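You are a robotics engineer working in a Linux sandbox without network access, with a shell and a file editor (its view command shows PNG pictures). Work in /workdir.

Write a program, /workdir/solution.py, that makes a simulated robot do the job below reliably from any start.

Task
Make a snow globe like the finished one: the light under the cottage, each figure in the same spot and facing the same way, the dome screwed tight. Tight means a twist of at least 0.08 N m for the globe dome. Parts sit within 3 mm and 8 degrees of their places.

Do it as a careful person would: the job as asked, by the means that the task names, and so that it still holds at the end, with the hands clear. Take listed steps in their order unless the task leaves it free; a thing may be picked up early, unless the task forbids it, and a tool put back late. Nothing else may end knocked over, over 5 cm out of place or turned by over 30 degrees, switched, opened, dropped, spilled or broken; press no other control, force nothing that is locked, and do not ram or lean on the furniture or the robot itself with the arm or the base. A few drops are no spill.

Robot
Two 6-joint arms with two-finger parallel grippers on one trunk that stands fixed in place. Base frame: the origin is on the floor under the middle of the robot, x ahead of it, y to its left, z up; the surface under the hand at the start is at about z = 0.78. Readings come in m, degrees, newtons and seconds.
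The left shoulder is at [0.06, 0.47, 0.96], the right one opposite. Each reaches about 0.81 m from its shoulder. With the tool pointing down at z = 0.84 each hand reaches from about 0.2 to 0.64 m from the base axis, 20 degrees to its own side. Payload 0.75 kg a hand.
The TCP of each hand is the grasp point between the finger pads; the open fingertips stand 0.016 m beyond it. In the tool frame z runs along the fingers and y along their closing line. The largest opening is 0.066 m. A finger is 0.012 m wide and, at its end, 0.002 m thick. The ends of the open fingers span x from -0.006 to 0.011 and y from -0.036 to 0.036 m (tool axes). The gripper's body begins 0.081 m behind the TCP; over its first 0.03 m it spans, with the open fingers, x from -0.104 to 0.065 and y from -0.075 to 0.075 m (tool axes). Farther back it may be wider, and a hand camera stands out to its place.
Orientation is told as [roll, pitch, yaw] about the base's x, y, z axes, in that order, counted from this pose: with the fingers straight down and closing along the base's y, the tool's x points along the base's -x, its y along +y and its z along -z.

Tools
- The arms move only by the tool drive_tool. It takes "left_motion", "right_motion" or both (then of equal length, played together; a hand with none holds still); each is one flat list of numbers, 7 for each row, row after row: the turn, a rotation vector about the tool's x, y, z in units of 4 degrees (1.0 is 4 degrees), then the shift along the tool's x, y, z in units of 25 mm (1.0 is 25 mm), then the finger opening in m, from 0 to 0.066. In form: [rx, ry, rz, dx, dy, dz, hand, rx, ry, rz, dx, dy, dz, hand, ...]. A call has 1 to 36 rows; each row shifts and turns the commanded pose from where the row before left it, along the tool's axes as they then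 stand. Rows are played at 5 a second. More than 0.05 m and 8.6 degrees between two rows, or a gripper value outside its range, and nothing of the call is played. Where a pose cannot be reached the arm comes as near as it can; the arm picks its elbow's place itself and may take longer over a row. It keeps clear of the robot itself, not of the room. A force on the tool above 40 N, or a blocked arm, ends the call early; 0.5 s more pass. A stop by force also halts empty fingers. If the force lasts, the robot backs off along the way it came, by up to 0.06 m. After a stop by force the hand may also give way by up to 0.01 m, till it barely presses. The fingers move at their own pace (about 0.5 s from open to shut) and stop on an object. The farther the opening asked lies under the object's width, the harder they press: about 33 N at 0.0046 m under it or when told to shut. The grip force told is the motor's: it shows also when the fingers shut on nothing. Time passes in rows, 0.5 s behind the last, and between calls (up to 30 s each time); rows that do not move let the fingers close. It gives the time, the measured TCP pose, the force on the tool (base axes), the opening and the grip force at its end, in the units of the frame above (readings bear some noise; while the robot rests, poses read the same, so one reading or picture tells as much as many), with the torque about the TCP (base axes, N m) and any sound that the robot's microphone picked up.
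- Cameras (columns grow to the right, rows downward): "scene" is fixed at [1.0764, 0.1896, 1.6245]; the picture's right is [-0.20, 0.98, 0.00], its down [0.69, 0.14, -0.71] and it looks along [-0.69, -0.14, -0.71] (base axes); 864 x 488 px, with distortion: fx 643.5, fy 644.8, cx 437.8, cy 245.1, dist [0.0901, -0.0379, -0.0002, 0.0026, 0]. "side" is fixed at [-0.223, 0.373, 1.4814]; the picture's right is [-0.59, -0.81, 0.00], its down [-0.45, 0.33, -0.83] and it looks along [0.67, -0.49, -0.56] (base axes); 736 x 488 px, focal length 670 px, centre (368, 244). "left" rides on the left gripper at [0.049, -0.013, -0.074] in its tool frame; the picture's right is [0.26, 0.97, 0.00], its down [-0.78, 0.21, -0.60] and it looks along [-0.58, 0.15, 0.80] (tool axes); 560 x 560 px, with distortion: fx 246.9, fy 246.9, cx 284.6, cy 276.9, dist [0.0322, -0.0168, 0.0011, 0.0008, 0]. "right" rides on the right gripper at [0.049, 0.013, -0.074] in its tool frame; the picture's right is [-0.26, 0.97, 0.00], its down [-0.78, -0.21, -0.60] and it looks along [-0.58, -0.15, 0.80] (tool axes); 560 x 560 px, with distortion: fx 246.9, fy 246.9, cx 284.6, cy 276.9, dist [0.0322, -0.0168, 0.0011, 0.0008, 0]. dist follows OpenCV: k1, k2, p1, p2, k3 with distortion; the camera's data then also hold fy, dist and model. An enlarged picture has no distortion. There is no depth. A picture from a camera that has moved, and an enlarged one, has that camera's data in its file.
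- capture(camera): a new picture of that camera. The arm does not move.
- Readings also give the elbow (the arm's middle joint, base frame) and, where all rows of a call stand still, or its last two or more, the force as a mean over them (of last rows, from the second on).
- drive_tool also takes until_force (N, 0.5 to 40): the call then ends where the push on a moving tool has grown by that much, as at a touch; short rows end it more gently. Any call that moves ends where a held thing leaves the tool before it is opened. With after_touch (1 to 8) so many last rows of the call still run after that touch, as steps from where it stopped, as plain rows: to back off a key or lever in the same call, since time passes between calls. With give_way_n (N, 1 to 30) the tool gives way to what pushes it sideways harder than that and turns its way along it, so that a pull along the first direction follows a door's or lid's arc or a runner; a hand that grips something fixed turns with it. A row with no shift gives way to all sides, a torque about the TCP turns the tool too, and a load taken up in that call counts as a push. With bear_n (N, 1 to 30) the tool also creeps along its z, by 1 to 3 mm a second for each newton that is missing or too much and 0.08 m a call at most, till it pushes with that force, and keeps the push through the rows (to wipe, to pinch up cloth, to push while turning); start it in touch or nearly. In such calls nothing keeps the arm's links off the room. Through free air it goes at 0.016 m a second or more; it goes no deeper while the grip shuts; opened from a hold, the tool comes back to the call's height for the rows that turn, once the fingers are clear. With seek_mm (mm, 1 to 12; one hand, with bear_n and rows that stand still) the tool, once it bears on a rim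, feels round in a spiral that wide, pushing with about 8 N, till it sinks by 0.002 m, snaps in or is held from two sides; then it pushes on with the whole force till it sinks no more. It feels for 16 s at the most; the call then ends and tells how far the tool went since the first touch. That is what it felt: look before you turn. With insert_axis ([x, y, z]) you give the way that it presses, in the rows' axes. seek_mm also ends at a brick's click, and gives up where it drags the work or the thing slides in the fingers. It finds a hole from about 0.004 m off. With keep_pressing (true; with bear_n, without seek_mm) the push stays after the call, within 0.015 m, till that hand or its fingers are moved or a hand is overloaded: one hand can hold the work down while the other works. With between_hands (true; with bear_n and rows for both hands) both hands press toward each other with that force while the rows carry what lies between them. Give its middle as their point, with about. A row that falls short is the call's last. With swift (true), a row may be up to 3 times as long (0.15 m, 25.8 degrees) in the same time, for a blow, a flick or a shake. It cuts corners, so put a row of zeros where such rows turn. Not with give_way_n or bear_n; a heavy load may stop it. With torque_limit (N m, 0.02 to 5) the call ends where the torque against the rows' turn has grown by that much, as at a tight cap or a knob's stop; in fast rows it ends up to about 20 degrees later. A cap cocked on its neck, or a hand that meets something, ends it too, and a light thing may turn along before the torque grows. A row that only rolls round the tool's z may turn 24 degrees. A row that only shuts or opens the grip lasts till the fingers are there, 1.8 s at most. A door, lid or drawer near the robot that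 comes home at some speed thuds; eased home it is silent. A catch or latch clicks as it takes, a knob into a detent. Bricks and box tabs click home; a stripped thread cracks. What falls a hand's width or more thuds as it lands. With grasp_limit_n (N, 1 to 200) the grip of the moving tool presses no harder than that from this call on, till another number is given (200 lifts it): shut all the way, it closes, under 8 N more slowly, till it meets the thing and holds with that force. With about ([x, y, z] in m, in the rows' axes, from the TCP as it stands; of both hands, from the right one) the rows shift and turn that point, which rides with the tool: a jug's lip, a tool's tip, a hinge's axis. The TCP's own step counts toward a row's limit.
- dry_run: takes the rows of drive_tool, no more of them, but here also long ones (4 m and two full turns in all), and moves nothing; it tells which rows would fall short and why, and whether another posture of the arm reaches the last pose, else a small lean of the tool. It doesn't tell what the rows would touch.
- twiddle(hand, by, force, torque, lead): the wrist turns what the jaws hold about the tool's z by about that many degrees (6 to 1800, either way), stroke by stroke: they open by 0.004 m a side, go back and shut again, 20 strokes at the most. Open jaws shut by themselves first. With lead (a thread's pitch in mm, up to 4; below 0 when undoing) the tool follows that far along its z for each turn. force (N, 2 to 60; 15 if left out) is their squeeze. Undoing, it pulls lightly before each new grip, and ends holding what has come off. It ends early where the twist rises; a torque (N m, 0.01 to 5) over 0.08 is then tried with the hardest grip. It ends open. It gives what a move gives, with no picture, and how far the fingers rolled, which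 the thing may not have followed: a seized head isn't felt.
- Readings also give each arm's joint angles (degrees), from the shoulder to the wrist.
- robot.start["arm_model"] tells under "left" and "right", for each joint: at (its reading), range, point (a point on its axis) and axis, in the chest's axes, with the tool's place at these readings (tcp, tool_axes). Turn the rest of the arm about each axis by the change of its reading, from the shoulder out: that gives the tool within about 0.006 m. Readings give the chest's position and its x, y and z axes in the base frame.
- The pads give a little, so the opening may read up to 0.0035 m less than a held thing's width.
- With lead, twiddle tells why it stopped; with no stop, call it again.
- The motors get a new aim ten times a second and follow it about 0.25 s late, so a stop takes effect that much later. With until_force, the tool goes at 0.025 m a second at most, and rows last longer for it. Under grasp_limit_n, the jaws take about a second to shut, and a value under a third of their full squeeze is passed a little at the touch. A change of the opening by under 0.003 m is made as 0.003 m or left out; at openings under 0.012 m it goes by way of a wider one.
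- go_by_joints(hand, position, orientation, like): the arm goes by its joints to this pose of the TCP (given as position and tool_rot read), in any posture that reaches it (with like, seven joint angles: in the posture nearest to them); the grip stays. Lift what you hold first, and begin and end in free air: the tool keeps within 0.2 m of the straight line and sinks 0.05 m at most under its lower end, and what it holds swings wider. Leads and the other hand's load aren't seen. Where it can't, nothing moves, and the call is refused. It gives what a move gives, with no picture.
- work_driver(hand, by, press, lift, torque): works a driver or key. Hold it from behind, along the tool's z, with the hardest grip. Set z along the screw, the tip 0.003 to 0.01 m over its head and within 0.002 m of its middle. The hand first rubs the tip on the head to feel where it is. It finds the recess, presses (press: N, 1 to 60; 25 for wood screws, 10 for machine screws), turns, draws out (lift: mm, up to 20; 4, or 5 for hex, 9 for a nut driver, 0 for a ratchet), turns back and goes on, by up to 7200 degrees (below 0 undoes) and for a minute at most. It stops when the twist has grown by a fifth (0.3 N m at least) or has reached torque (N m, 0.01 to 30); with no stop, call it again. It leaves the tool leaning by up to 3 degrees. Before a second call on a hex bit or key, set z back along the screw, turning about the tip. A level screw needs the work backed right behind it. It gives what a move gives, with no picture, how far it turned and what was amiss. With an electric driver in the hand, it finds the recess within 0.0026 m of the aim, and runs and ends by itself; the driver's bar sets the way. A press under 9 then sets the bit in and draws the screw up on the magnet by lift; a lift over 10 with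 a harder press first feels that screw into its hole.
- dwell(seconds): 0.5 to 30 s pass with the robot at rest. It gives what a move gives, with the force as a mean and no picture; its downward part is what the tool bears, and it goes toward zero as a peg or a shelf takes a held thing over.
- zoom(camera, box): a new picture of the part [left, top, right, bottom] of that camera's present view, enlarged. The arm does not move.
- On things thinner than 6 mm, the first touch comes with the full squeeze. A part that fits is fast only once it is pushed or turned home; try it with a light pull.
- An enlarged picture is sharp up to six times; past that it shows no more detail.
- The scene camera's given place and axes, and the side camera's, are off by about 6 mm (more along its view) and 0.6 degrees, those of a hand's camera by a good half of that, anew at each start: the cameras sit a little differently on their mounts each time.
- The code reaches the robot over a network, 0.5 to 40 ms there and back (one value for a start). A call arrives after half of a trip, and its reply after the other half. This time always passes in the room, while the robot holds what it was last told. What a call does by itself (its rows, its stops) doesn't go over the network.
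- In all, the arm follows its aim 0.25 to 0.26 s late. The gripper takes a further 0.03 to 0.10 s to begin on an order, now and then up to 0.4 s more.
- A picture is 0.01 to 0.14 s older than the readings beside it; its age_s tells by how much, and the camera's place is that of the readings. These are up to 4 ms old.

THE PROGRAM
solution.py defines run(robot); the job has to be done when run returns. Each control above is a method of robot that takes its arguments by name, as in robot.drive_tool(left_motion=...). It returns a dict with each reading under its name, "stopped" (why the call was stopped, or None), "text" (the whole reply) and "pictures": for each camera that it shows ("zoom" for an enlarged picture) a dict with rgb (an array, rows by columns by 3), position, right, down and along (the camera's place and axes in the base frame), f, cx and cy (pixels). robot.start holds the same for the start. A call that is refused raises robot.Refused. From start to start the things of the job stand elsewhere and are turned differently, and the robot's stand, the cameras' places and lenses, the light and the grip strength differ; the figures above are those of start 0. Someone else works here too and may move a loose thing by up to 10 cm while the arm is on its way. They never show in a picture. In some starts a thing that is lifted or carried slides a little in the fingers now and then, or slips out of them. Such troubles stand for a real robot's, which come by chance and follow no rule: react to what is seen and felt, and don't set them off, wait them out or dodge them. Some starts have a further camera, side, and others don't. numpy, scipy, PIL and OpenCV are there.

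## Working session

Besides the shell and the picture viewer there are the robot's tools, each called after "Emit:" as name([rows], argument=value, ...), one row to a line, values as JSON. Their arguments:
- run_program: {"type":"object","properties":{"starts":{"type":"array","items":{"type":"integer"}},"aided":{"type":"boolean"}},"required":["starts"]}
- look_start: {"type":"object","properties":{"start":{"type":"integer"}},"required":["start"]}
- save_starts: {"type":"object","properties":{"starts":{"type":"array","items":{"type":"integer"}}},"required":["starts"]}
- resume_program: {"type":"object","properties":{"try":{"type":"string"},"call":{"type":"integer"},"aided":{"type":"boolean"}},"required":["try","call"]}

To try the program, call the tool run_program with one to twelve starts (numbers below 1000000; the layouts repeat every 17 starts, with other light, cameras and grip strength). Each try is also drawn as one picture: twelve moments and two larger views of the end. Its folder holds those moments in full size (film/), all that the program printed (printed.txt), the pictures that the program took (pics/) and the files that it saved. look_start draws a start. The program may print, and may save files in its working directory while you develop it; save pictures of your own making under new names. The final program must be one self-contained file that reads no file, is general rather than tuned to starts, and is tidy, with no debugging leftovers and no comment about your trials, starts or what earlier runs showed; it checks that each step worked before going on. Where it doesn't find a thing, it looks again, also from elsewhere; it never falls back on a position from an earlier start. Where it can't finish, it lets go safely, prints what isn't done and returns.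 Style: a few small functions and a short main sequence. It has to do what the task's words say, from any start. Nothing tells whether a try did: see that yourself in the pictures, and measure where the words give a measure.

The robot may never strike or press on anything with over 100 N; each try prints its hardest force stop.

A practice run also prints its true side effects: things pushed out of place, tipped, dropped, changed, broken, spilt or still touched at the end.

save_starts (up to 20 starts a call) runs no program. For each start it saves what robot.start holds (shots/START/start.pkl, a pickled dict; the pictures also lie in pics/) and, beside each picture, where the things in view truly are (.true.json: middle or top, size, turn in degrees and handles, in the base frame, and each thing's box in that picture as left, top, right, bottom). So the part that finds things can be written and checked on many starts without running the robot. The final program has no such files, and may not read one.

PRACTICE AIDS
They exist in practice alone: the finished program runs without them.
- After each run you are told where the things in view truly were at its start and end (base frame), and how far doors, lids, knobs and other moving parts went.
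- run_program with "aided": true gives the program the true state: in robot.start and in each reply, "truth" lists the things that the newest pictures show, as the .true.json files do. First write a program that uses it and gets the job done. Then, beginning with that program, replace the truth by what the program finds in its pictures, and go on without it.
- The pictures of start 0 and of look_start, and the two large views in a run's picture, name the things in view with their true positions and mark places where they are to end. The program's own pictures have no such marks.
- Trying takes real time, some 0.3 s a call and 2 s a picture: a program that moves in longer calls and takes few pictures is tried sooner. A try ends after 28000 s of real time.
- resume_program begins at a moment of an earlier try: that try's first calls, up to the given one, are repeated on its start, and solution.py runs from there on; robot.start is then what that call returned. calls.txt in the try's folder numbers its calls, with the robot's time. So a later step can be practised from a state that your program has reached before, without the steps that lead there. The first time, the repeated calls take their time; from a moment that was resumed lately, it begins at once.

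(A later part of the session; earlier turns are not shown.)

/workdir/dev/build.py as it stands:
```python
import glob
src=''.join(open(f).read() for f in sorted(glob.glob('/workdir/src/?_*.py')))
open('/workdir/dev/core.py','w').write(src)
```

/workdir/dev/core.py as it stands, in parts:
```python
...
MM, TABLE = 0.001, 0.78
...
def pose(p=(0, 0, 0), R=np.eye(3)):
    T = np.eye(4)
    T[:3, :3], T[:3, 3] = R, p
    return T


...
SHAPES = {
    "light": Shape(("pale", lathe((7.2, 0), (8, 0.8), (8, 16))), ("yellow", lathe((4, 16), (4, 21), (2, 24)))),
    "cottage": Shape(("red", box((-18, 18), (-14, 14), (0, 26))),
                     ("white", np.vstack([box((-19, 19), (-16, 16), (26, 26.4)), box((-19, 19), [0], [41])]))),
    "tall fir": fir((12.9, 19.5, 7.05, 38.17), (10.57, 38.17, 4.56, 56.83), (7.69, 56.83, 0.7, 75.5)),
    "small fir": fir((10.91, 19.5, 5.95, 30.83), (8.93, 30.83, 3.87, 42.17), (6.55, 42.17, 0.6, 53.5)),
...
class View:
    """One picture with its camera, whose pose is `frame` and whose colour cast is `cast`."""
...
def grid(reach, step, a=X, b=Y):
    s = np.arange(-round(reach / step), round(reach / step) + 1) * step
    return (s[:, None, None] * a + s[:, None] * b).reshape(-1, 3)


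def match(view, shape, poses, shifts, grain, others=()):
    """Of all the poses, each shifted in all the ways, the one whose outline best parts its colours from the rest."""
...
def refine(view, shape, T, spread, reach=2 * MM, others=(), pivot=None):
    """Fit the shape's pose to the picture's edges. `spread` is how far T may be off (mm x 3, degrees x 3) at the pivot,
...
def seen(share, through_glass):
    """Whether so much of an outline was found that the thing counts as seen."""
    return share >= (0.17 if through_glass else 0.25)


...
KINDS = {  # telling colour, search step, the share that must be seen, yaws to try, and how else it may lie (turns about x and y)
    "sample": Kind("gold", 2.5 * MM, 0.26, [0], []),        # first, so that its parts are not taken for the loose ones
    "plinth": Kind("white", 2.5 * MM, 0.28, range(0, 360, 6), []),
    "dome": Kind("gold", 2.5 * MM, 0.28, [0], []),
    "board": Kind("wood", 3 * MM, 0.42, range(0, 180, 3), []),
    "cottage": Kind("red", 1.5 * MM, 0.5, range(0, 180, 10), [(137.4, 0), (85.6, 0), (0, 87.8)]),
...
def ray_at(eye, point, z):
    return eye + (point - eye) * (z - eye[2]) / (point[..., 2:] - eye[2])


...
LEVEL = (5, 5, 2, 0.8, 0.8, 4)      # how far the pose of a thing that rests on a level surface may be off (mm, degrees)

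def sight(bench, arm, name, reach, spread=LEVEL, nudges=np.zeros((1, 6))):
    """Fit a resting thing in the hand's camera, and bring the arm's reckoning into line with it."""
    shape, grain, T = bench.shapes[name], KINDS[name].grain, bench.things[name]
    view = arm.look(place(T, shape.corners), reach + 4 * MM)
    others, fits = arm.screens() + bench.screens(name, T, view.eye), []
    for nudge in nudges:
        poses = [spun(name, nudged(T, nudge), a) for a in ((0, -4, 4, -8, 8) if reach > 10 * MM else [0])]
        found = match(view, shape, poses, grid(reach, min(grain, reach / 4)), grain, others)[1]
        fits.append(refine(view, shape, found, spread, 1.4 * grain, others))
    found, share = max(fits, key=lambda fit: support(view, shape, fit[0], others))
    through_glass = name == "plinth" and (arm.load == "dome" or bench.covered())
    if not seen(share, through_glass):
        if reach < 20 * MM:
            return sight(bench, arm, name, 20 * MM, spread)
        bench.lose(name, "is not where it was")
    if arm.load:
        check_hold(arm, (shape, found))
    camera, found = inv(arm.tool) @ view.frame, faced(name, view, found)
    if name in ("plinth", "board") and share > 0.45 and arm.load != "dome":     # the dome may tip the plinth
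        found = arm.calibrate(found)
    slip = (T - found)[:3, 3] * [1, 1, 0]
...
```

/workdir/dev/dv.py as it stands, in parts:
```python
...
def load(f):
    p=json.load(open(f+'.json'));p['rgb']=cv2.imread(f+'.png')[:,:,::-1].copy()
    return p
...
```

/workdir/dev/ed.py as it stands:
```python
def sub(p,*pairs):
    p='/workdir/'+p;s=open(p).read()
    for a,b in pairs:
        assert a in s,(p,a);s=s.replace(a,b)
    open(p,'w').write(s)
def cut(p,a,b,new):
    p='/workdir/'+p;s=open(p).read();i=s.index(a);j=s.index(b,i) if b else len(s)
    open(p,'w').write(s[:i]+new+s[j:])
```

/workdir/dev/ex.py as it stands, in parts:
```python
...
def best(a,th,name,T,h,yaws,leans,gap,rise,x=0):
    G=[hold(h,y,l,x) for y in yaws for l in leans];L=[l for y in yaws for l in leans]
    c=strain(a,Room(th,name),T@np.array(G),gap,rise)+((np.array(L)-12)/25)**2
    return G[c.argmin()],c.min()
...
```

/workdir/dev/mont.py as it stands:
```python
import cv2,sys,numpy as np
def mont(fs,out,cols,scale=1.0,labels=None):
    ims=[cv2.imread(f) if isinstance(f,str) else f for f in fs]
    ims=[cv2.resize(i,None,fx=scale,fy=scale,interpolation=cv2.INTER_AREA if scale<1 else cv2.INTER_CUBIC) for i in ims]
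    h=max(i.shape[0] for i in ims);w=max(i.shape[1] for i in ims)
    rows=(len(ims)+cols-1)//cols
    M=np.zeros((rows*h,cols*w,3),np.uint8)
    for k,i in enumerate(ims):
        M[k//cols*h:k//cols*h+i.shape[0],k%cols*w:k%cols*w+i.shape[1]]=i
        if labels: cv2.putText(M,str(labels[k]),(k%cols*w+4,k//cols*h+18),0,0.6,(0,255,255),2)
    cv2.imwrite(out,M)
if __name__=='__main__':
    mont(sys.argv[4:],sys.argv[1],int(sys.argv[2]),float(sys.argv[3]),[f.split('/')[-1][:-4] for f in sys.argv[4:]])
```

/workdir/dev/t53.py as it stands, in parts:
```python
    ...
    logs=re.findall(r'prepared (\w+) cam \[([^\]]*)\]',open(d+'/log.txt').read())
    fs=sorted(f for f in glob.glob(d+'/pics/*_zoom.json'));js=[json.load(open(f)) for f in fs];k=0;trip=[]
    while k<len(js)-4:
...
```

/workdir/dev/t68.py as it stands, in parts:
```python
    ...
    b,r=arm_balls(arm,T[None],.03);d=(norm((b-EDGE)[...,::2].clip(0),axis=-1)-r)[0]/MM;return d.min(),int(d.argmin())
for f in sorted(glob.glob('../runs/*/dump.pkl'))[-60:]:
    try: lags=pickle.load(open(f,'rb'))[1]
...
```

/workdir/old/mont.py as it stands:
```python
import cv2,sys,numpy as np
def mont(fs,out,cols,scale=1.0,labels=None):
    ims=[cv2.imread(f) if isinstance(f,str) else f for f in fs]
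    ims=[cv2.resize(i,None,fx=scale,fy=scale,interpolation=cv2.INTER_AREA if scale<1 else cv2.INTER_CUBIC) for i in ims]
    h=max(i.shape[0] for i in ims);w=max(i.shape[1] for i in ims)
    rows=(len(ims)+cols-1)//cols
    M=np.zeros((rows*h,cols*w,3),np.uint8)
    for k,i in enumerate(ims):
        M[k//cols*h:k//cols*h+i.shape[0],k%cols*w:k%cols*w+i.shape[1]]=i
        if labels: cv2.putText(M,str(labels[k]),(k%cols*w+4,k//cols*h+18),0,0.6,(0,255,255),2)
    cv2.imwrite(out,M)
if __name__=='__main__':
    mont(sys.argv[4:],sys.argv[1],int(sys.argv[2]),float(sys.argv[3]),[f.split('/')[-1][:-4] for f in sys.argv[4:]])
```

```bash
cd /workdir && ls runs/109_start341/pics/*.png | awk -F/ '{print $NF}' | awk -F_ '$1>=36 && $1<=66' | tr '\n' ' '; sed -n 31,47p runs/109_start341/calls.txt | tr '\n' ';'; python3 dev/mont.py dev/m1.png 5 0.5 $(ls runs/109_start341/pics/*.png | awk -F/ '{split($NF,a,"_"); if(a[1]>=38 && a[1]<=60) print}'); ls runs/109_start3058/pics/*.png | awk -F/ '{print $NF}' | awk -F_ '$1>=268 && $1<=322' | tr '\n' ' '; python3 dev/mont.py dev/m2.png 5 0.5 $(ls runs/109_start3058/pics/*.png | awk -F/ '{split($NF,a,"_"); if(a[1]>=270 && a[1]<=322) print}')
```

```text
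038_scene.png 041_zoom.png 046_zoom.png 047_zoom.png 060_scene.png 061_zoom.png 062_zoom.png 063_zoom.png 064_zoom.png 065_zoom.png 066_zoom.png 31 46.4 s capture;32 51.6 s drive_tool;33 51.6 s zoom;34 53.0 s drive_tool;35 57.2 s drive_tool;36 60.1 s drive_tool;37 60.1 s zoom;38 60.2 s zoom;39 63.7 s drive_tool;40 66.0 s drive_tool;41 68.9 s drive_tool;42 71.2 s drive_tool;43 72.5 s drive_tool;44 74.3 s drive_tool;45 77.4 s drive_tool;46 81.8 s drive_tool;47 81.8 s capture;268_zoom.png 272_zoom.png 280_zoom.png 281_zoom.png 284_zoom.png 285_zoom.png 287_zoom.png 288_zoom.png 297_zoom.png 298_zoom.png 300_zoom.png 301_zoom.png 303_zoom.png 304_zoom.png 308_scene.png 313_zoom.png 316_zoom.png 
```

View /workdir/dev/m1.png

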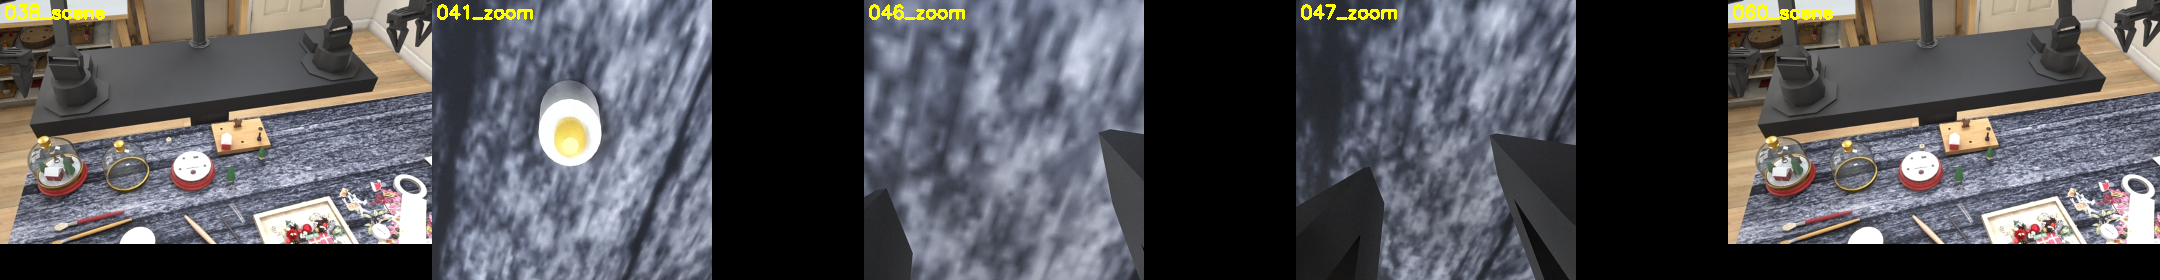

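View /workdir/dev/m2.png

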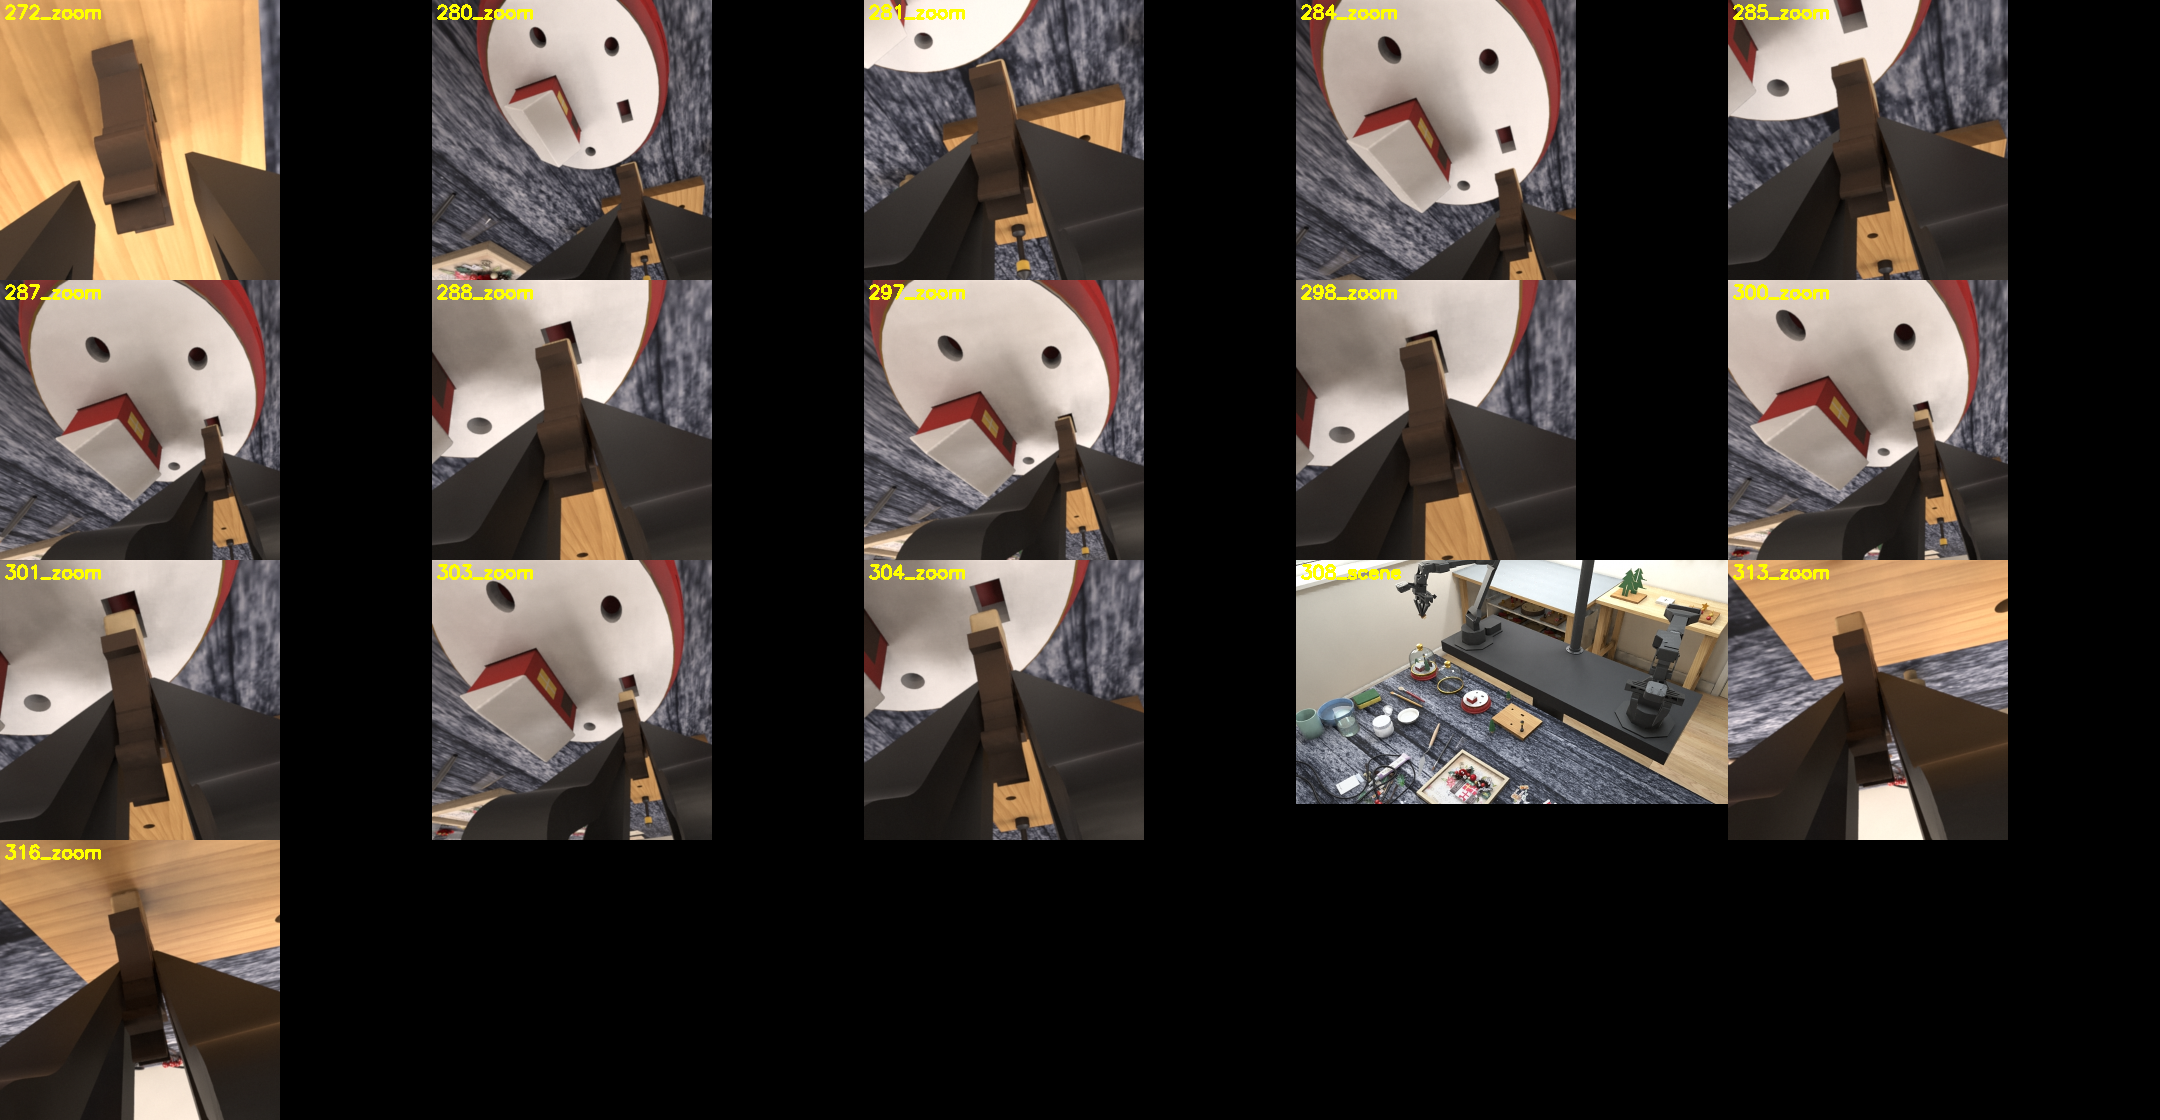

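```bash
cd /workdir && python3 - <<'E'
import glob,re,collections,numpy as np
D=collections.defaultdict(list)
for f in sorted(glob.glob('runs/*/log.txt')):
    if int(f.split('/')[1][:3])<44: continue
    for l in open(f):
        m=re.match(r'\s*\d+\s+v(\d+) ([a-z ]+) (0\.\d\d) shift',l)
        if m and m[2] not in('plinth','board'): D[m[2]].append((float(m[3]),f.split('/')[1],m[1]))
for k,v in D.items():
    v.sort();print(k,len(v),np.percentile([x[0] for x in v],[5,25,50]).round(2),[(a,b.replace('_start','/'),c) for a,b,c in v if a<.46][:22])
E
cat dev/emu.py | head -30; sed -n 1,30p dev/dv.py
```

```text
light 129 [0.32 0.69 0.81] [(0.05, '044/213', '14'), (0.06, '044/215', '27'), (0.07, '045/213', '19'), (0.08, '095/2014', '15'), (0.08, '095/2014', '16'), (0.31, '044/213', '16'), (0.32, '044/213', '17'), (0.33, '053/229', '11'), (0.39, '053/229', '12')]
cottage 329 [0.56 0.83 0.91] [(0.04, '045/216', '26'), (0.06, '075/33', '38'), (0.1, '095/3056', '35'), (0.13, '045/213', '33'), (0.16, '044/213', '37'), (0.18, '079/226', '28'), (0.18, '079/226', '29'), (0.22, '044/213', '34'), (0.25, '044/213', '31'), (0.27, '044/213', '40'), (0.27, '079/49', '32'), (0.29, '095/3056', '46'), (0.32, '054/234', '35')]
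deer 152 [0.51 0.69 0.72] [(0.41, '095/3056', '73'), (0.44, '049/226', '39'), (0.45, '051/227', '34')]
small fir 142 [0.53 0.66 0.72] [(0.2, '106/3016', '67'), (0.2, '106/3016', '68'), (0.26, '107/3016', '42'), (0.29, '106/3016', '88'), (0.29, '106/3016', '89'), (0.4, '106/3016', '99')]
lantern 154 [0.21 0.59 0.68] [(0.12, '044/213', '117'), (0.16, '044/213', '121'), (0.17, '044/213', '115'), (0.17, '044/213', '123'), (0.19, '044/213', '119'), (0.2, '044/213', '110'), (0.2, '044/213', '125'), (0.2, '044/213', '129'), (0.22, '044/213', '112'), (0.24, '044/213', '127'), (0.25, '044/213', '109'), (0.27, '044/213', '114'), (0.42, '047/220', '77'), (0.44, '068/305', '103'), (0.44, '075/32', '92'), (0.44, '075/33', '78')]
tall fir 98 [0.64 0.73 0.78] []
dome 499 [0.43 0.52 0.56] [(0.36, '050/226', '114'), (0.36, '068/305', '143'), (0.37, '044/211', '88'), (0.37, '068/305', '133'), (0.38, '044/211', '87'), (0.38, '044/215', '188'), (0.38, '045/215', '98'), (0.39, '068/305', '145'), (0.4, '045/215', '100'), (0.4, '045/215', '99'), (0.4, '068/305', '132'), (0.4, '068/305', '144'), (0.41, '044/215', '189'), (0.41, '044/215', '190'), (0.41, '044/215', '192'), (0.41, '068/305', '142'), (0.42, '044/211', '89'), (0.42, '044/215', '187'), (0.42, '045/215', '97'), (0.42, '045/216', '88'), (0.43, '044/211', '90'), (0.43, '044/215', '191')]
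from dv import *
from data import *
def emulator(log):
    """look(points,margin) for the scene camera, pasted together from the saved pictures"""
    full=log[0]['pic'];scene=View(full);srcs=[full]+sorted([l['pic'] for l in log[1:] if l['cam']=='scene'],key=lambda p:p['f'])
    class R:
        n=0
        def zoom(self,camera,box):
            R.n+=1
            l,t,r,b=box;W,H=scene.size;s=W/(r-l);f=full['f']*s;cx,cy=(full['cx']-l)*s,(full['cy']-t)*s
            u,v=np.meshgrid(np.arange(W)+.5,np.arange(H)+.5);P=place(scene.frame,np.dstack([(u-cx)/f,(v-cy)/f,0*u+1]))
            out=None
            for p in srcs:
                if p is not full and s<1.6: break
                w=View({**p,'rgb':p['rgb'][:1,:1]});uv=w.pixels(P).astype(np.float32)-.5
                im=cv2.remap(p['rgb'],uv[...,0],uv[...,1],cv2.INTER_CUBIC)
                ok=(uv>1).all(2)&(uv<np.array(p['rgb'].shape[1::-1])-2).all(2)
                if out is None: out=im
                else: out[ok]=im[ok]
            return {'pictures':{'zoom':dict(rgb=out,f=f,cx=cx,cy=cy,**{k:full[k] for k in('position','right','down','along')})}}
    return scene,(lambda points,margin:View(enlarged(R(),'scene',scene,points,margin))),R
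if __name__=='__main__':
    for s,TR,log in runs():
        o=[]
        for l in log:
            if l['tag']=='figure board' and l['zoom']:
                v=View(l['pic']);T=truth_pose(TR['figure board'])
                P=place(T,grid(.04,.002).reshape(41,41,3)+[0,0,.016]);c=v.sample(v.rgb,P).reshape(-1,3);c=np.median(c[c.max(1)>0],0);L=np.log(c+8)
                o.append(f"{l['cam']} {L[0]-L[1]:.2f} {L[2]-L[1]:.2f} {c.max():.0f}")
        print(s,np.round(log[0]['pic']['position'],2),*o)
import json,pickle,glob
from core import *
from mont import mont
def load(f):
    p=json.load(open(f+'.json'));p['rgb']=cv2.imread(f+'.png')[:,:,::-1].copy()
    return p
def draw(view,items,others=(),crop=None,size=500,gamma=1):
    """items: [(shape,T)]; crop to them"""
    P=[s.outline(T,view.eye,others)[0] for s,T in items]
    uv=view.pixels(np.vstack(P))
    if crop is False: lo,w=np.zeros(2),view.size.max()
    else:
        lo,hi=uv.min(0).clip(0,view.size),uv.max(0).clip(0,view.size);w=(hi-lo).max()*1.2+10;lo=(lo+hi)/2-w/2
    s=size/w
    im=cv2.warpAffine((255*(view.rgb[:,:,::-1]/255)**gamma).astype(np.uint8),np.array([[s,0,-(lo[0]-.5)*s-.5],[0,s,-(lo[1]-.5)*s-.5]]),(size,size),flags=cv2.INTER_CUBIC)
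    for u in (uv-lo)*s-.5: cv2.circle(im,tuple(np.round(u.clip(-999,9999)*16).astype(int)),10,(255,0,255),-1,cv2.LINE_AA,4)
    return im
def shift_search(view,shape,T,rng,others=()):
    o=shape.outline(T,view.eye,others);k=view.shows(o[0],-50);P,out=o[0][k][::2],o[1][k][::2]
    uv=view.pixels(P);n=unit(view.pixels(P+out*1e-4)-uv)
    d=((P-view.eye)@view.frame[:3,2]).mean();px=d/view.f[0]
    s=max(1.,0.25*MM/px)
    g=cv2.GaussianBlur(view.rgb,(0,0),s);b=np.sqrt(g.mean(2)+20)[...,None]
    gx=cv2.Sobel(g,-1,1,0)/b;gy=cv2.Sobel(g,-1,0,1)/b
    r=np.arange(-rng/px,rng/px,1.5*s);D=np.stack(np.meshgrid(r,r),-1).reshape(-1,2)
    sc=[]
    for Dk in np.array_split(D,len(D)//2000+1):
        m=(uv[None]+Dk[:,None]-.5).astype(np.float32)
        e=norm(cv2.remap(gx,m[...,0],m[...,1],1)*n[:,:1]+cv2.remap(gy,m[...,0],m[...,1],1)*n[:,1:],axis=2)
        sc.append((e*e/(e*e+9)).mean(1))
```

```bash
cd /workdir && python3 dev/mont.py dev/m1.png 5 0.6 runs/053_start229/v01[12]_*.jpg runs/054_start234/v035_*.jpg runs/079_start49/v032_*.jpg runs/095_start3056/v046_*.jpg runs/106_start3016/v067_*.jpg runs/106_start3016/v088_*.jpg runs/107_start3016/v04[12]_*.jpg runs/107_start3016/v045h.jpg; cd dev && cat > /tmp/f.py <<'E'
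from dv import *
for n in('046','047'):
  v=View(load(f'../runs/109_start341/pics/{n}_zoom'));c=v.eye+v.frame[:3,:3]@np.r_[(v.size/2-v.centre)/v.f,1];p=ray_at(v.eye,c,TABLE+.012)
  for name in ('light','lantern','deer','small fir'):
    o=[]
    for d in grid(4*MM,4*MM):
        sh,g=SHAPES[name],KINDS[name].grain;T=pose([*(p+d)[:2],TABLE]);r=(4 if n=='046' else 20)*MM
        col,U=match(v,sh,[T],grid(r,min(g,r/4)),g);U,s=refine(v,sh,U,LEVEL,1.4*g);o.append(f'{s:.2f}/{col:.2f}')
    print(n,name,*o)
E
PYTHONPATH=. python3 /tmp/f.py
```

```text
Traceback (most recent call last):
  File "/tmp/f.py", line 1, in <module>
    from dv import *
  File "/workdir/dev/dv.py", line 2, in <module>
    from core import *
  File "/workdir/dev/core.py", line 8, in <module>
    import cv2
ModuleNotFoundError: No module named 'cv2'
```

View /workdir/dev/m1.png

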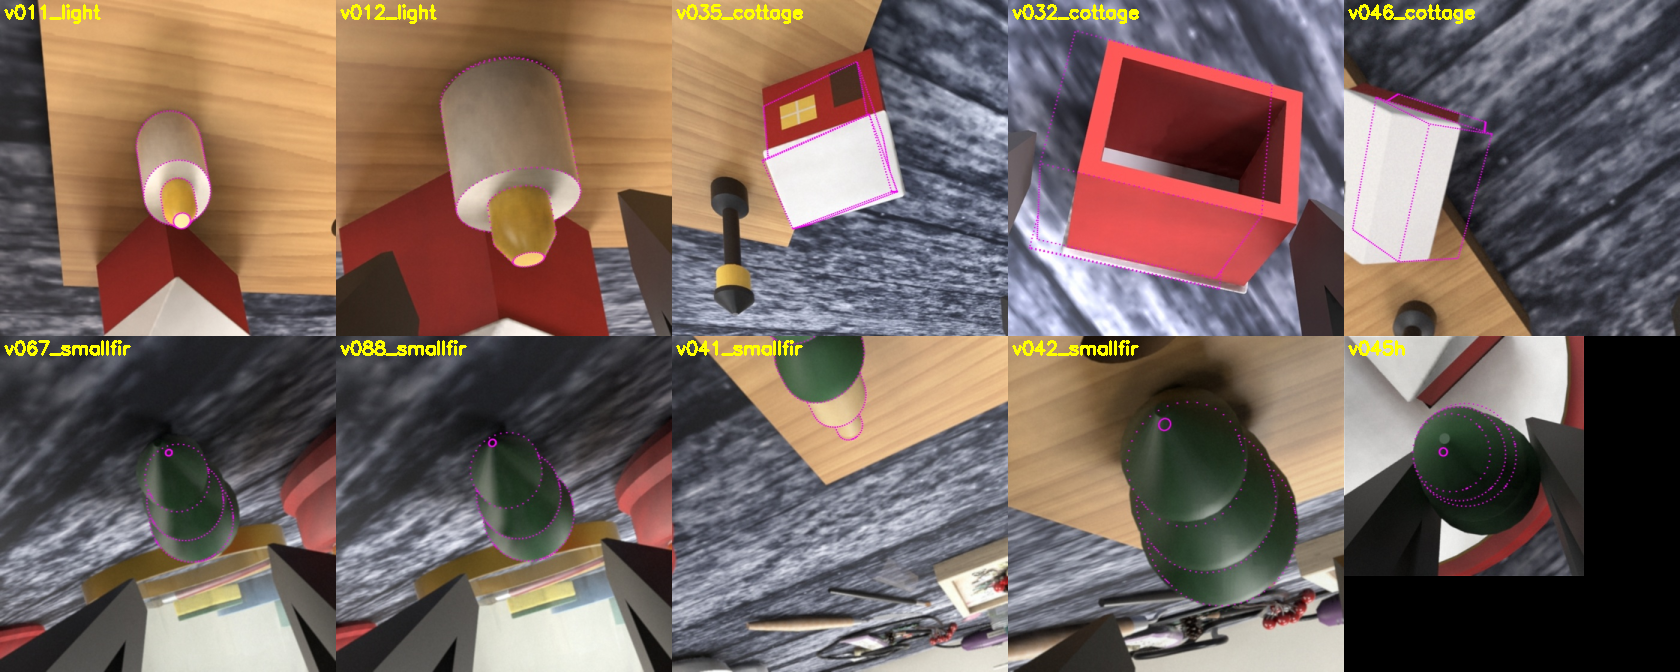

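```bash
cd /workdir/dev && PYTHONPATH=.:$PYTHONPATH python3 /tmp/f.py; cat > /tmp/g.py <<'E'
from dv import *
import re,os
# colour score of true close looks at the light in unaided runs: the first two hand pictures of the pick
import subprocess
out=[]
for d in sorted(glob.glob('../runs/*')):
    k=int(d.split('/')[-1][:3])
    if k<47 or not os.path.isdir(d+'/pics'): continue
    fs=sorted(glob.glob(d+'/pics/*_zoom.json'))[:60];row=[]
    for f in fs:
        p=json.load(open(f))
        if p['position'][2]>1.0 or p['f']<700: continue
        v=View(load(f[:-5]));c=v.eye+v.frame[:3,:3]@np.r_[(v.size/2-v.centre)/v.f,1];best=(0,0)
        for z in(0,.016):
            q=ray_at(v.eye,c,TABLE+.012+z);sh,g=SHAPES['light'],1.2*MM;T=pose([*q[:2],TABLE+z])
            col,U=match(v,sh,[T],grid(12*MM,g),g);U,s=refine(v,sh,U,(9,9,9,3,3,3),1.4*g);col=match(v,sh,[U],grid(4*MM,MM),g)[0];best=max(best,(round(col,2),round(s,2)))
        row.append(best)
        if len(row)==2: break
    out.append((d.split('/')[-1],row))
for d,r in out: print(d.replace('_start','/'),*[f'{b:.2f}/{a:.2f}' for a,b in r],end=' | ')
E
PYTHONPATH=.:$PYTHONPATH timeout 500 python3 /tmp/g.py
```

```text
046 light 0.08/0.07 0.06/0.06 0.06/0.06 0.07/0.07 0.08/0.07 0.07/0.08 0.08/0.08 0.08/0.08 0.08/0.08
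046 lantern 0.13/0.26 0.11/0.12 0.10/0.09 0.09/0.23 0.11/0.20 0.10/0.08 0.09/0.24 0.10/0.20 0.09/0.09
046 deer 0.04/0.04 0.04/0.04 0.04/0.04 0.04/0.04 0.04/0.04 0.04/0.04 0.04/0.04 0.04/0.04 0.04/0.04
046 small fir 0.04/0.02 0.03/0.02 0.04/0.02 0.03/0.02 0.03/0.02 0.03/0.02 0.03/0.02 0.03/0.02 0.04/0.02
047 light 0.08/0.09 0.11/0.09 0.09/0.09 0.08/0.09 0.10/0.09 0.12/0.09 0.17/0.10 0.18/0.10 0.20/0.10
047 lantern 0.32/0.12 0.15/0.11 0.11/0.11 0.32/0.12 0.12/0.11 0.16/0.11 0.33/0.12 0.23/0.12 0.23/0.11
047 deer 0.04/0.05 0.05/0.06 0.04/0.06 0.04/0.05 0.04/0.05 0.04/0.05 0.04/0.05 0.04/0.05 0.04/0.05
047 small fir 0.03/0.02 0.03/0.02 0.04/0.02 0.04/0.02 0.03/0.02 0.04/0.02 0.03/0.03 0.03/0.03 0.03/0.03
081/317 0.85/0.93 0.87/0.99 | 081/318 | 082/317 | 083/317 | 084/319 0.86/0.98 0.87/0.97 | 084/320 0.72/0.82 0.66/0.71 | 084/321 0.95/0.98 0.90/0.98 | 084/322 0.81/0.87 0.89/0.99 | 085/323 0.81/0.87 0.84/0.97 | 085/324 0.84/0.99 0.74/0.92 | 085/325 0.88/0.97 0.83/0.87 | 085/326 0.82/0.92 0.71/0.80 | 086/327 0.88/0.97 0.73/0.80 | 086/328 0.89/1.02 0.86/0.99 | 086/329 0.87/1.01 0.82/0.96 | 086/330 0.79/0.83 0.86/0.98 | 088/331 | 088/332 0.89/0.98 0.84/0.97 | 088/333 0.88/1.00 0.80/0.91 | 088/334 0.73/0.86 0.80/0.95 | 094/3011 0.85/0.93 0.90/0.97 | 094/3036 0.86/1.01 0.84/0.95 | 094/3056 | 094/331 0.83/0.95 0.07/0.15 | 095/2014 0.78/0.80 0.06/0.12 | 095/3056 0.79/0.88 0.85/0.98 | 096/3025 0.93/0.99 0.90/0.98 | 096/3068 0.81/0.90 0.90/0.97 | 096/335 | 096/336 0.86/0.93 0.89/0.99 | 097/336 | 098/336 | 099/335 | 099/336 0.86/0.93 0.87/0.99 | 100/335 | 102/336 0.14/0.42 0.22/0.38 | 103/3016 0.76/0.81 0.69/0.65 | 103/3073 0.82/0.92 0.85/0.94 | 103/337 0.88/0.96 0.83/0.94 | 103/338 0.96/1.00 0.91/1.00 | 104/3016 | 105/3016 | 106/3016 0.11/0.14 0.12/0.12 | 107/3016 0.10/0.14 0.14/0.11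 | 108/3012 0.78/0.91 0.64/0.63 | 108/3026 0.66/0.74 0.66/0.77 | 108/339 0.91/0.98 0.90/1.00 | 108/340 0.86/0.95 0.82/0.91 | 109/3058 0.83/0.91 0.76/0.81 | 109/3076 0.74/0.88 0.59/0.67 | 109/341 0.86/0.94 0.09/0.11 | 109/342 0.87/0.96 0.88/0.93 | 
```

```bash
cd /workdir/dev && cat > /tmp/g2.py <<'E'
from dv import *
import os,collections
from multiprocessing import Pool
# colour scores of well-fitting close looks at standing figures
def one(d):
    cv2.setNumThreads(1);out=[]
    calls=''.join(l.split()[-1][0] for l in open(d+'/calls.txt'));zs=[i for i,c in enumerate(calls) if c=='z'];fs=sorted(glob.glob(d+'/pics/*_zoom.json'))
    if len(zs)!=len(fs): return out
    for i,f in zip(zs,fs):
        p=json.load(open(f))
        if p['position'][2]>1.05 or p['f']<500 or calls[i-1:i+2]!='dzd': continue
        v=View(load(f[:-5]));c=v.eye+v.frame[:3,:3]@np.r_[(v.size/2-v.centre)/v.f,1];best=(0,0,'')
        for name in('lantern','small fir','tall fir'):
          sh,g=SHAPES[name],KINDS[name].grain
          for z in(0,.006,.016):
            q=ray_at(v.eye,c,TABLE+sh.middle[2]*1.15+z);T=pose([*q[:2],TABLE+z])
            col,U=match(v,sh,[T],grid(22*MM,g),g);U,s=refine(v,sh,U,(9,9,9,3,3,3),1.4*g);best=max(best,(round(s,2),round(col,2),name))
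        if best[0]>.45: out.append((best[2],best[1],best[0],f[8:].replace('_start','/').replace('pics/','')[:-10]))
    return out
with Pool(2) as p: R=[x for r in p.map(one,sorted(glob.glob('../runs/10[389]_*')+glob.glob('../runs/08[56]_*'))) for x in r]
for n in('lantern','small fir','tall fir'):
    v=sorted(x[1:] for x in R if x[0]==n);print(n,len(v),[(float(a),float(b),c) for a,b,c in v[:5]])
E
PYTHONPATH=.:$PYTHONPATH timeout 560 python3 /tmp/g2.py
```

```text
lantern 55 [(0.18, 0.57, '109/341/433'), (0.18, 0.63, '085/324/570'), (0.19, 0.5, '109/3058/570'), (0.21, 0.58, '109/342/456'), (0.21, 0.63, '085/325/443')]
small fir 59 [(0.16, 0.71, '086/330/416'), (0.23, 0.76, '108/3026/223'), (0.34, 0.71, '108/340/232'), (0.43, 0.46, '109/341/259'), (0.44, 0.73, '085/323/321')]
tall fir 42 [(0.23, 0.78, '103/338/440'), (0.28, 0.55, '108/3012/419'), (0.34, 0.79, '086/329/302'), (0.41, 0.72, '085/326/411'), (0.45, 0.77, '086/327/353')]
```

```bash
cd /workdir/dev && cat > /tmp/e.py <<'E'
from ed import *
import glob
f=[p[9:] for p in glob.glob('/workdir/src/*.py') if 'def sight' in open(p).read()][0]
sub(f,('''        found = match(view, shape, poses, grid(reach, min(grain, reach / 4)), grain, others)[1]
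        fits.append(refine(view, shape, found, spread, 1.4 * grain, others))
    found, share = max(''','''        colours, found = match(view, shape, poses, grid(reach, min(grain, reach / 4)), grain, others)
        fits.append((*refine(view, shape, found, spread, 1.4 * grain, others), colours))
    found, share, colours = max('''),
('''    if not seen(share, through_glass):
        if reach''','''    if not seen(share, through_glass) or (name != "plinth" and share + colours < 0.5):     # a table's grain has edges too
        if reach'''))
E
PYTHONPATH=.:$PYTHONPATH python3 /tmp/e.py && python3 build.py && cd .. && diff dev/core.py solution.py; cp dev/core.py solution.py; cp dev/core.py dev/sol_110.py; python3 -c "import solution"
```

```text
1101,1103c1101,1103
<         colours, found = match(view, shape, poses, grid(reach, min(grain, reach / 4)), grain, others)
<         fits.append((*refine(view, shape, found, spread, 1.4 * grain, others), colours))
<     found, share, colours = max(fits, key=lambda fit: support(view, shape, fit[0], others))
---
>         found = match(view, shape, poses, grid(reach, min(grain, reach / 4)), grain, others)[1]
>         fits.append(refine(view, shape, found, spread, 1.4 * grain, others))
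>     found, share = max(fits, key=lambda fit: support(view, shape, fit[0], others))
1105c1105
<     if not seen(share, through_glass) or (name != "plinth" and share + colours < 0.5):     # a table's grain has edges too
---
>     if not seen(share, through_glass):
```

Emit:
run_program(starts=[344,345,346,347])

```text
start 344: the program ran to its end; ended at 778 s after 492 calls; force stops 0; side effects: none; picture: runs/110_start344/film.png
truly, at the start (base frame, m): globe plinth middle [0.38, -0.177, 0.798], turned -93.0 degrees; button light middle [0.461, -0.064, 0.792], turned 62.0 degrees; toy cottage middle [0.368, 0.146, 0.8], turned -46.0 degrees; tall fir middle [0.502, -0.263, 0.818], turned -57.0 degrees; small fir middle [0.513, -0.187, 0.807], turned 140.0 degrees; toy deer middle [0.332, 0.012, 0.81], turned -89.0 degrees; toy lantern middle [0.401, 0.069, 0.819], turned -89.0 degrees; globe dome middle [0.334, -0.36, 0.85], turned 131.0 degrees; figure board middle [0.367, 0.013, 0.788], turned -89.0 degrees; fox card middle [0.579, 0.227, 0.781], turned -48.0 degrees; frosted paper sprig middle [0.604, 0.251, 0.78], turned 45.0 degrees; clear wrapper middle [0.587, -0.078, 0.785], its own corners [[0.553, -0.074, 0.78], [0.561, -0.098, 0.78], [0.62, -0.075, 0.78], [0.615, -0.061, 0.781]], 72% lying open; paper deer cutout middle [0.627, 0.232, 0.781], turned 23.0 degrees; paper hat cutout middle [0.576, 0.328, 0.781], turned 101.0 degrees; paste spatula middle [0.676, -0.156, 0.787], turned -147.0 degrees; paper baubles cutout middle [0.627, 0.307, 0.782], turned -131.0 degrees
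truly, at the end (base frame, m): globe plinth middle [0.385, -0.178, 0.798], turned -96.0 degrees; button light middle [0.406, -0.18, 0.817], turned 9.0 degrees; toy cottage middle [0.406, -0.179, 0.832], turned -95.0 degrees; tall fir middle [0.396, -0.143, 0.844], turned 89.0 degrees; small fir middle [0.389, -0.214, 0.833], turned 122.0 degrees; toy deer middle [0.358, -0.161, 0.83], turned -95.0 degrees; toy lantern middle [0.352, -0.196, 0.839], turned -111.0 degrees; globe dome middle [0.385, -0.178, 0.876], turned 86.0 degrees; finished snow globe middle [0.395, -0.548, 0.863], turned -75.0 degrees; soft dusting brush middle [0.524, -0.46, 0.785], turned -87.0 degrees; flat paintbrush middle [0.559, -0.45, 0.785], turned -82.0 degrees; greeting card middle [0.58, 0.58, 0.78], turned -84.0 degrees; foam tape roll middle [0.599, 0.41, 0.785], turned -90.0 degrees; paper hat cutout middle [0.576, 0.328, 0.781], turned 101.0 degrees; plywood sledge shape middle [0.611, 0.342, 0.783], turned 70.0 degrees; paper poinsettia middle [0.614, 0.345, 0.78], turned 63.0 degrees
The snow globe is finished.

start 345: the program ran to its end; ended at 971 s after 530 calls; force stops 0; side effects: none; picture: runs/110_start345/film.png
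truly, at the start (base frame, m): globe plinth middle [0.477, -0.115, 0.798], turned 102.0 degrees; button light middle [0.316, -0.174, 0.792], turned 172.0 degrees; toy cottage middle [0.497, 0.074, 0.8], turned -76.0 degrees; tall fir middle [0.336, -0.048, 0.818], turned -103.0 degrees; small fir middle [0.464, 0.205, 0.807], turned 8.0 degrees; toy deer middle [0.343, 0.081, 0.81], turned -85.0 degrees; toy lantern middle [0.408, 0.143, 0.819], turned -85.0 degrees; globe dome middle [0.362, -0.274, 0.85], turned -89.0 degrees; figure board middle [0.378, 0.085, 0.788], turned -85.0 degrees; fox card middle [0.629, 0.327, 0.781], turned -48.0 degrees; clear wrapper middle [0.637, 0.022, 0.785], its own corners [[0.603, 0.026, 0.78], [0.611, 0.002, 0.78], [0.67, 0.025, 0.78], [0.665, 0.039, 0.781]], 72% lying open; frosted paper sprig middle [0.654, 0.351, 0.78], turned 45.0 degrees; finished snow globe middle [0.456, -0.433, 0.863], turned -76.0 degrees; paper deer cutout middle [0.677, 0.332, 0.781], turned 23.0 degrees; paste spatula middle [0.726, -0.056, 0.787], turned -147.0 degrees; soft dusting brush middle [0.574, -0.36, 0.785], turned -87.0 degrees
truly, at the end (base frame, m): globe plinth middle [0.476, -0.119, 0.798], turned 101.0 degrees; button light middle [0.454, -0.124, 0.817], turned -146.0 degrees; toy cottage middle [0.455, -0.123, 0.832], turned 102.0 degrees; tall fir middle [0.475, -0.156, 0.844], turned -107.0 degrees; small fir middle [0.461, -0.086, 0.833], turned 44.0 degrees; toy deer middle [0.506, -0.126, 0.83], turned 101.0 degrees; toy lantern middle [0.501, -0.092, 0.839], turned -17.0 degrees; globe dome middle [0.476, -0.119, 0.876], turned 169.0 degrees; finished snow globe middle [0.456, -0.433, 0.863], turned -76.0 degrees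; soft dusting brush middle [0.574, -0.36, 0.785], turned -87.0 degrees; foam tape roll middle [0.649, 0.51, 0.785], turned -90.0 degrees; flat paintbrush middle [0.609, -0.35, 0.785], turned -82.0 degrees
Trying again: the cottage is not where it was
The snow globe is finished.

start 346: the program ran to its end; ended at 889 s after 471 calls; force stops 0; side effects: none; picture: runs/110_start346/film.png
truly, at the start (base frame, m): globe plinth middle [0.4, -0.074, 0.798], turned 89.0 degrees; button light middle [0.287, -0.053, 0.792], turned 14.0 degrees; toy cottage middle [0.234, 0.103, 0.8], turned -37.0 degrees; tall fir middle [0.509, -0.009, 0.818], turned 168.0 degrees; small fir middle [0.547, 0.124, 0.807], turned 142.0 degrees; toy deer middle [0.301, 0.1, 0.81], turned -92.0 degrees; toy lantern middle [0.373, 0.154, 0.819], turned -92.0 degrees; globe dome middle [0.369, -0.263, 0.85], turned 134.0 degrees; figure board middle [0.336, 0.1, 0.788], turned -92.0 degrees; clear wrapper middle [0.587, 0.022, 0.785], its own corners [[0.553, 0.026, 0.78], [0.561, 0.002, 0.78], [0.62, 0.025, 0.78], [0.615, 0.039, 0.781]], 72% lying open; fox card middle [0.579, 0.327, 0.781], turned -48.0 degrees; frosted paper sprig middle [0.604, 0.351, 0.78], turned 45.0 degrees; paper deer cutout middle [0.627, 0.332, 0.781], turned 23.0 degrees; fine paintbrush middle [0.65, 0.0, 0.783], turned 23.0 degrees
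truly, at the end (base frame, m): globe plinth middle [0.4, -0.074, 0.798], turned 89.0 degrees; button light middle [0.378, -0.074, 0.817], turned 44.0 degrees; toy cottage middle [0.378, -0.074, 0.832], turned 90.0 degrees; tall fir middle [0.392, -0.109, 0.844], turned 129.0 degrees; small fir middle [0.392, -0.038, 0.833], turned 103.0 degrees; toy deer middle [0.428, -0.087, 0.83], turned 89.0 degrees; toy lantern middle [0.43, -0.053, 0.839], turned -91.0 degrees; globe dome middle [0.4, -0.074, 0.876], turned 59.0 degrees; finished snow globe middle [0.375, -0.444, 0.863], turned -77.0 degrees; soft dusting brush middle [0.524, -0.36, 0.785], turned -87.0 degrees; paper hat cutout middle [0.576, 0.428, 0.781], turned 101.0 degrees; foam tape roll middle [0.599, 0.51, 0.785], turned -90.0 degrees; flat paintbrush middle [0.559, -0.35, 0.785], turned -82.0 degrees; plywood sledge shape middle [0.611, 0.442, 0.783], turned 70.0 degrees; paper poinsettia middle [0.614, 0.445, 0.78], turned 63.0 degrees; greeting card middle [0.58, 0.68, 0.78], turned -84.0 degrees
Trying again: the cottage faces the other way
The snow globe is finished.

start 347: the program ran to its end; ended at 1031 s after 538 calls; force stops 0; side effects: none; picture: runs/110_start347/film.png
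truly, at the start (base frame, m): globe plinth middle [0.367, -0.137, 0.798], turned -1.0 degrees; button light middle [0.441, 0.123, 0.792], turned -54.0 degrees; toy cottage middle [0.468, 0.074, 0.8], turned -61.0 degrees; tall fir middle [0.348, 0.186, 0.818], turned 105.0 degrees; small fir middle [0.31, 0.254, 0.807], turned 114.0 degrees; toy deer middle [0.315, 0.049, 0.81], turned -90.0 degrees; toy lantern middle [0.385, 0.105, 0.819], turned -90.0 degrees; globe dome middle [0.394, -0.308, 0.85], turned -71.0 degrees; figure board middle [0.35, 0.05, 0.788], turned -90.0 degrees; clear wrapper middle [0.587, -0.028, 0.785], its own corners [[0.553, -0.024, 0.78], [0.561, -0.049, 0.78], [0.62, -0.025, 0.78], [0.615, -0.011, 0.781]], 72% lying open; paste spatula middle [0.676, -0.106, 0.787], turned -147.0 degrees; fox card middle [0.579, 0.277, 0.781], turned -48.0 degrees; fine paintbrush middle [0.65, -0.05, 0.783], turned 23.0 degrees; small sorting dish middle [0.625, -0.29, 0.793], turned -90.0 degrees; frosted paper sprig middle [0.604, 0.301, 0.78], turned 45.0 degrees; paper deer cutout middle [0.627, 0.282, 0.781], turned 23.0 degrees
truly, at the end (base frame, m): globe plinth middle [0.366, -0.132, 0.798], turned -5.0 degrees; button light middle [0.368, -0.11, 0.817], turned 10.0 degrees; toy cottage middle [0.368, -0.11, 0.832], turned -5.0 degrees; tall fir middle [0.33, -0.121, 0.844], turned -111.0 degrees; small fir middle [0.402, -0.127, 0.833], turned -140.0 degrees; toy deer middle [0.35, -0.159, 0.83], turned -5.0 degrees; toy lantern middle [0.385, -0.164, 0.839], turned -4.0 degrees; globe dome middle [0.366, -0.132, 0.876], turned -148.0 degrees; finished snow globe middle [0.326, -0.498, 0.863], turned -82.0 degrees; soft dusting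 brush middle [0.524, -0.41, 0.785], turned -87.0 degrees; flat paintbrush middle [0.559, -0.4, 0.785], turned -82.0 degrees; foam tape roll middle [0.599, 0.459, 0.785], turned -90.0 degrees; greeting card middle [0.58, 0.63, 0.78], turned -84.0 degrees; paper hat cutout middle [0.576, 0.378, 0.781], turned 101.0 degrees; plywood sledge shape middle [0.611, 0.392, 0.783], turned 70.0 degrees; paper poinsettia middle [0.614, 0.395, 0.78], turned 63.0 degrees
Trying again: the cottage is not where it was
The snow globe is finished.
```

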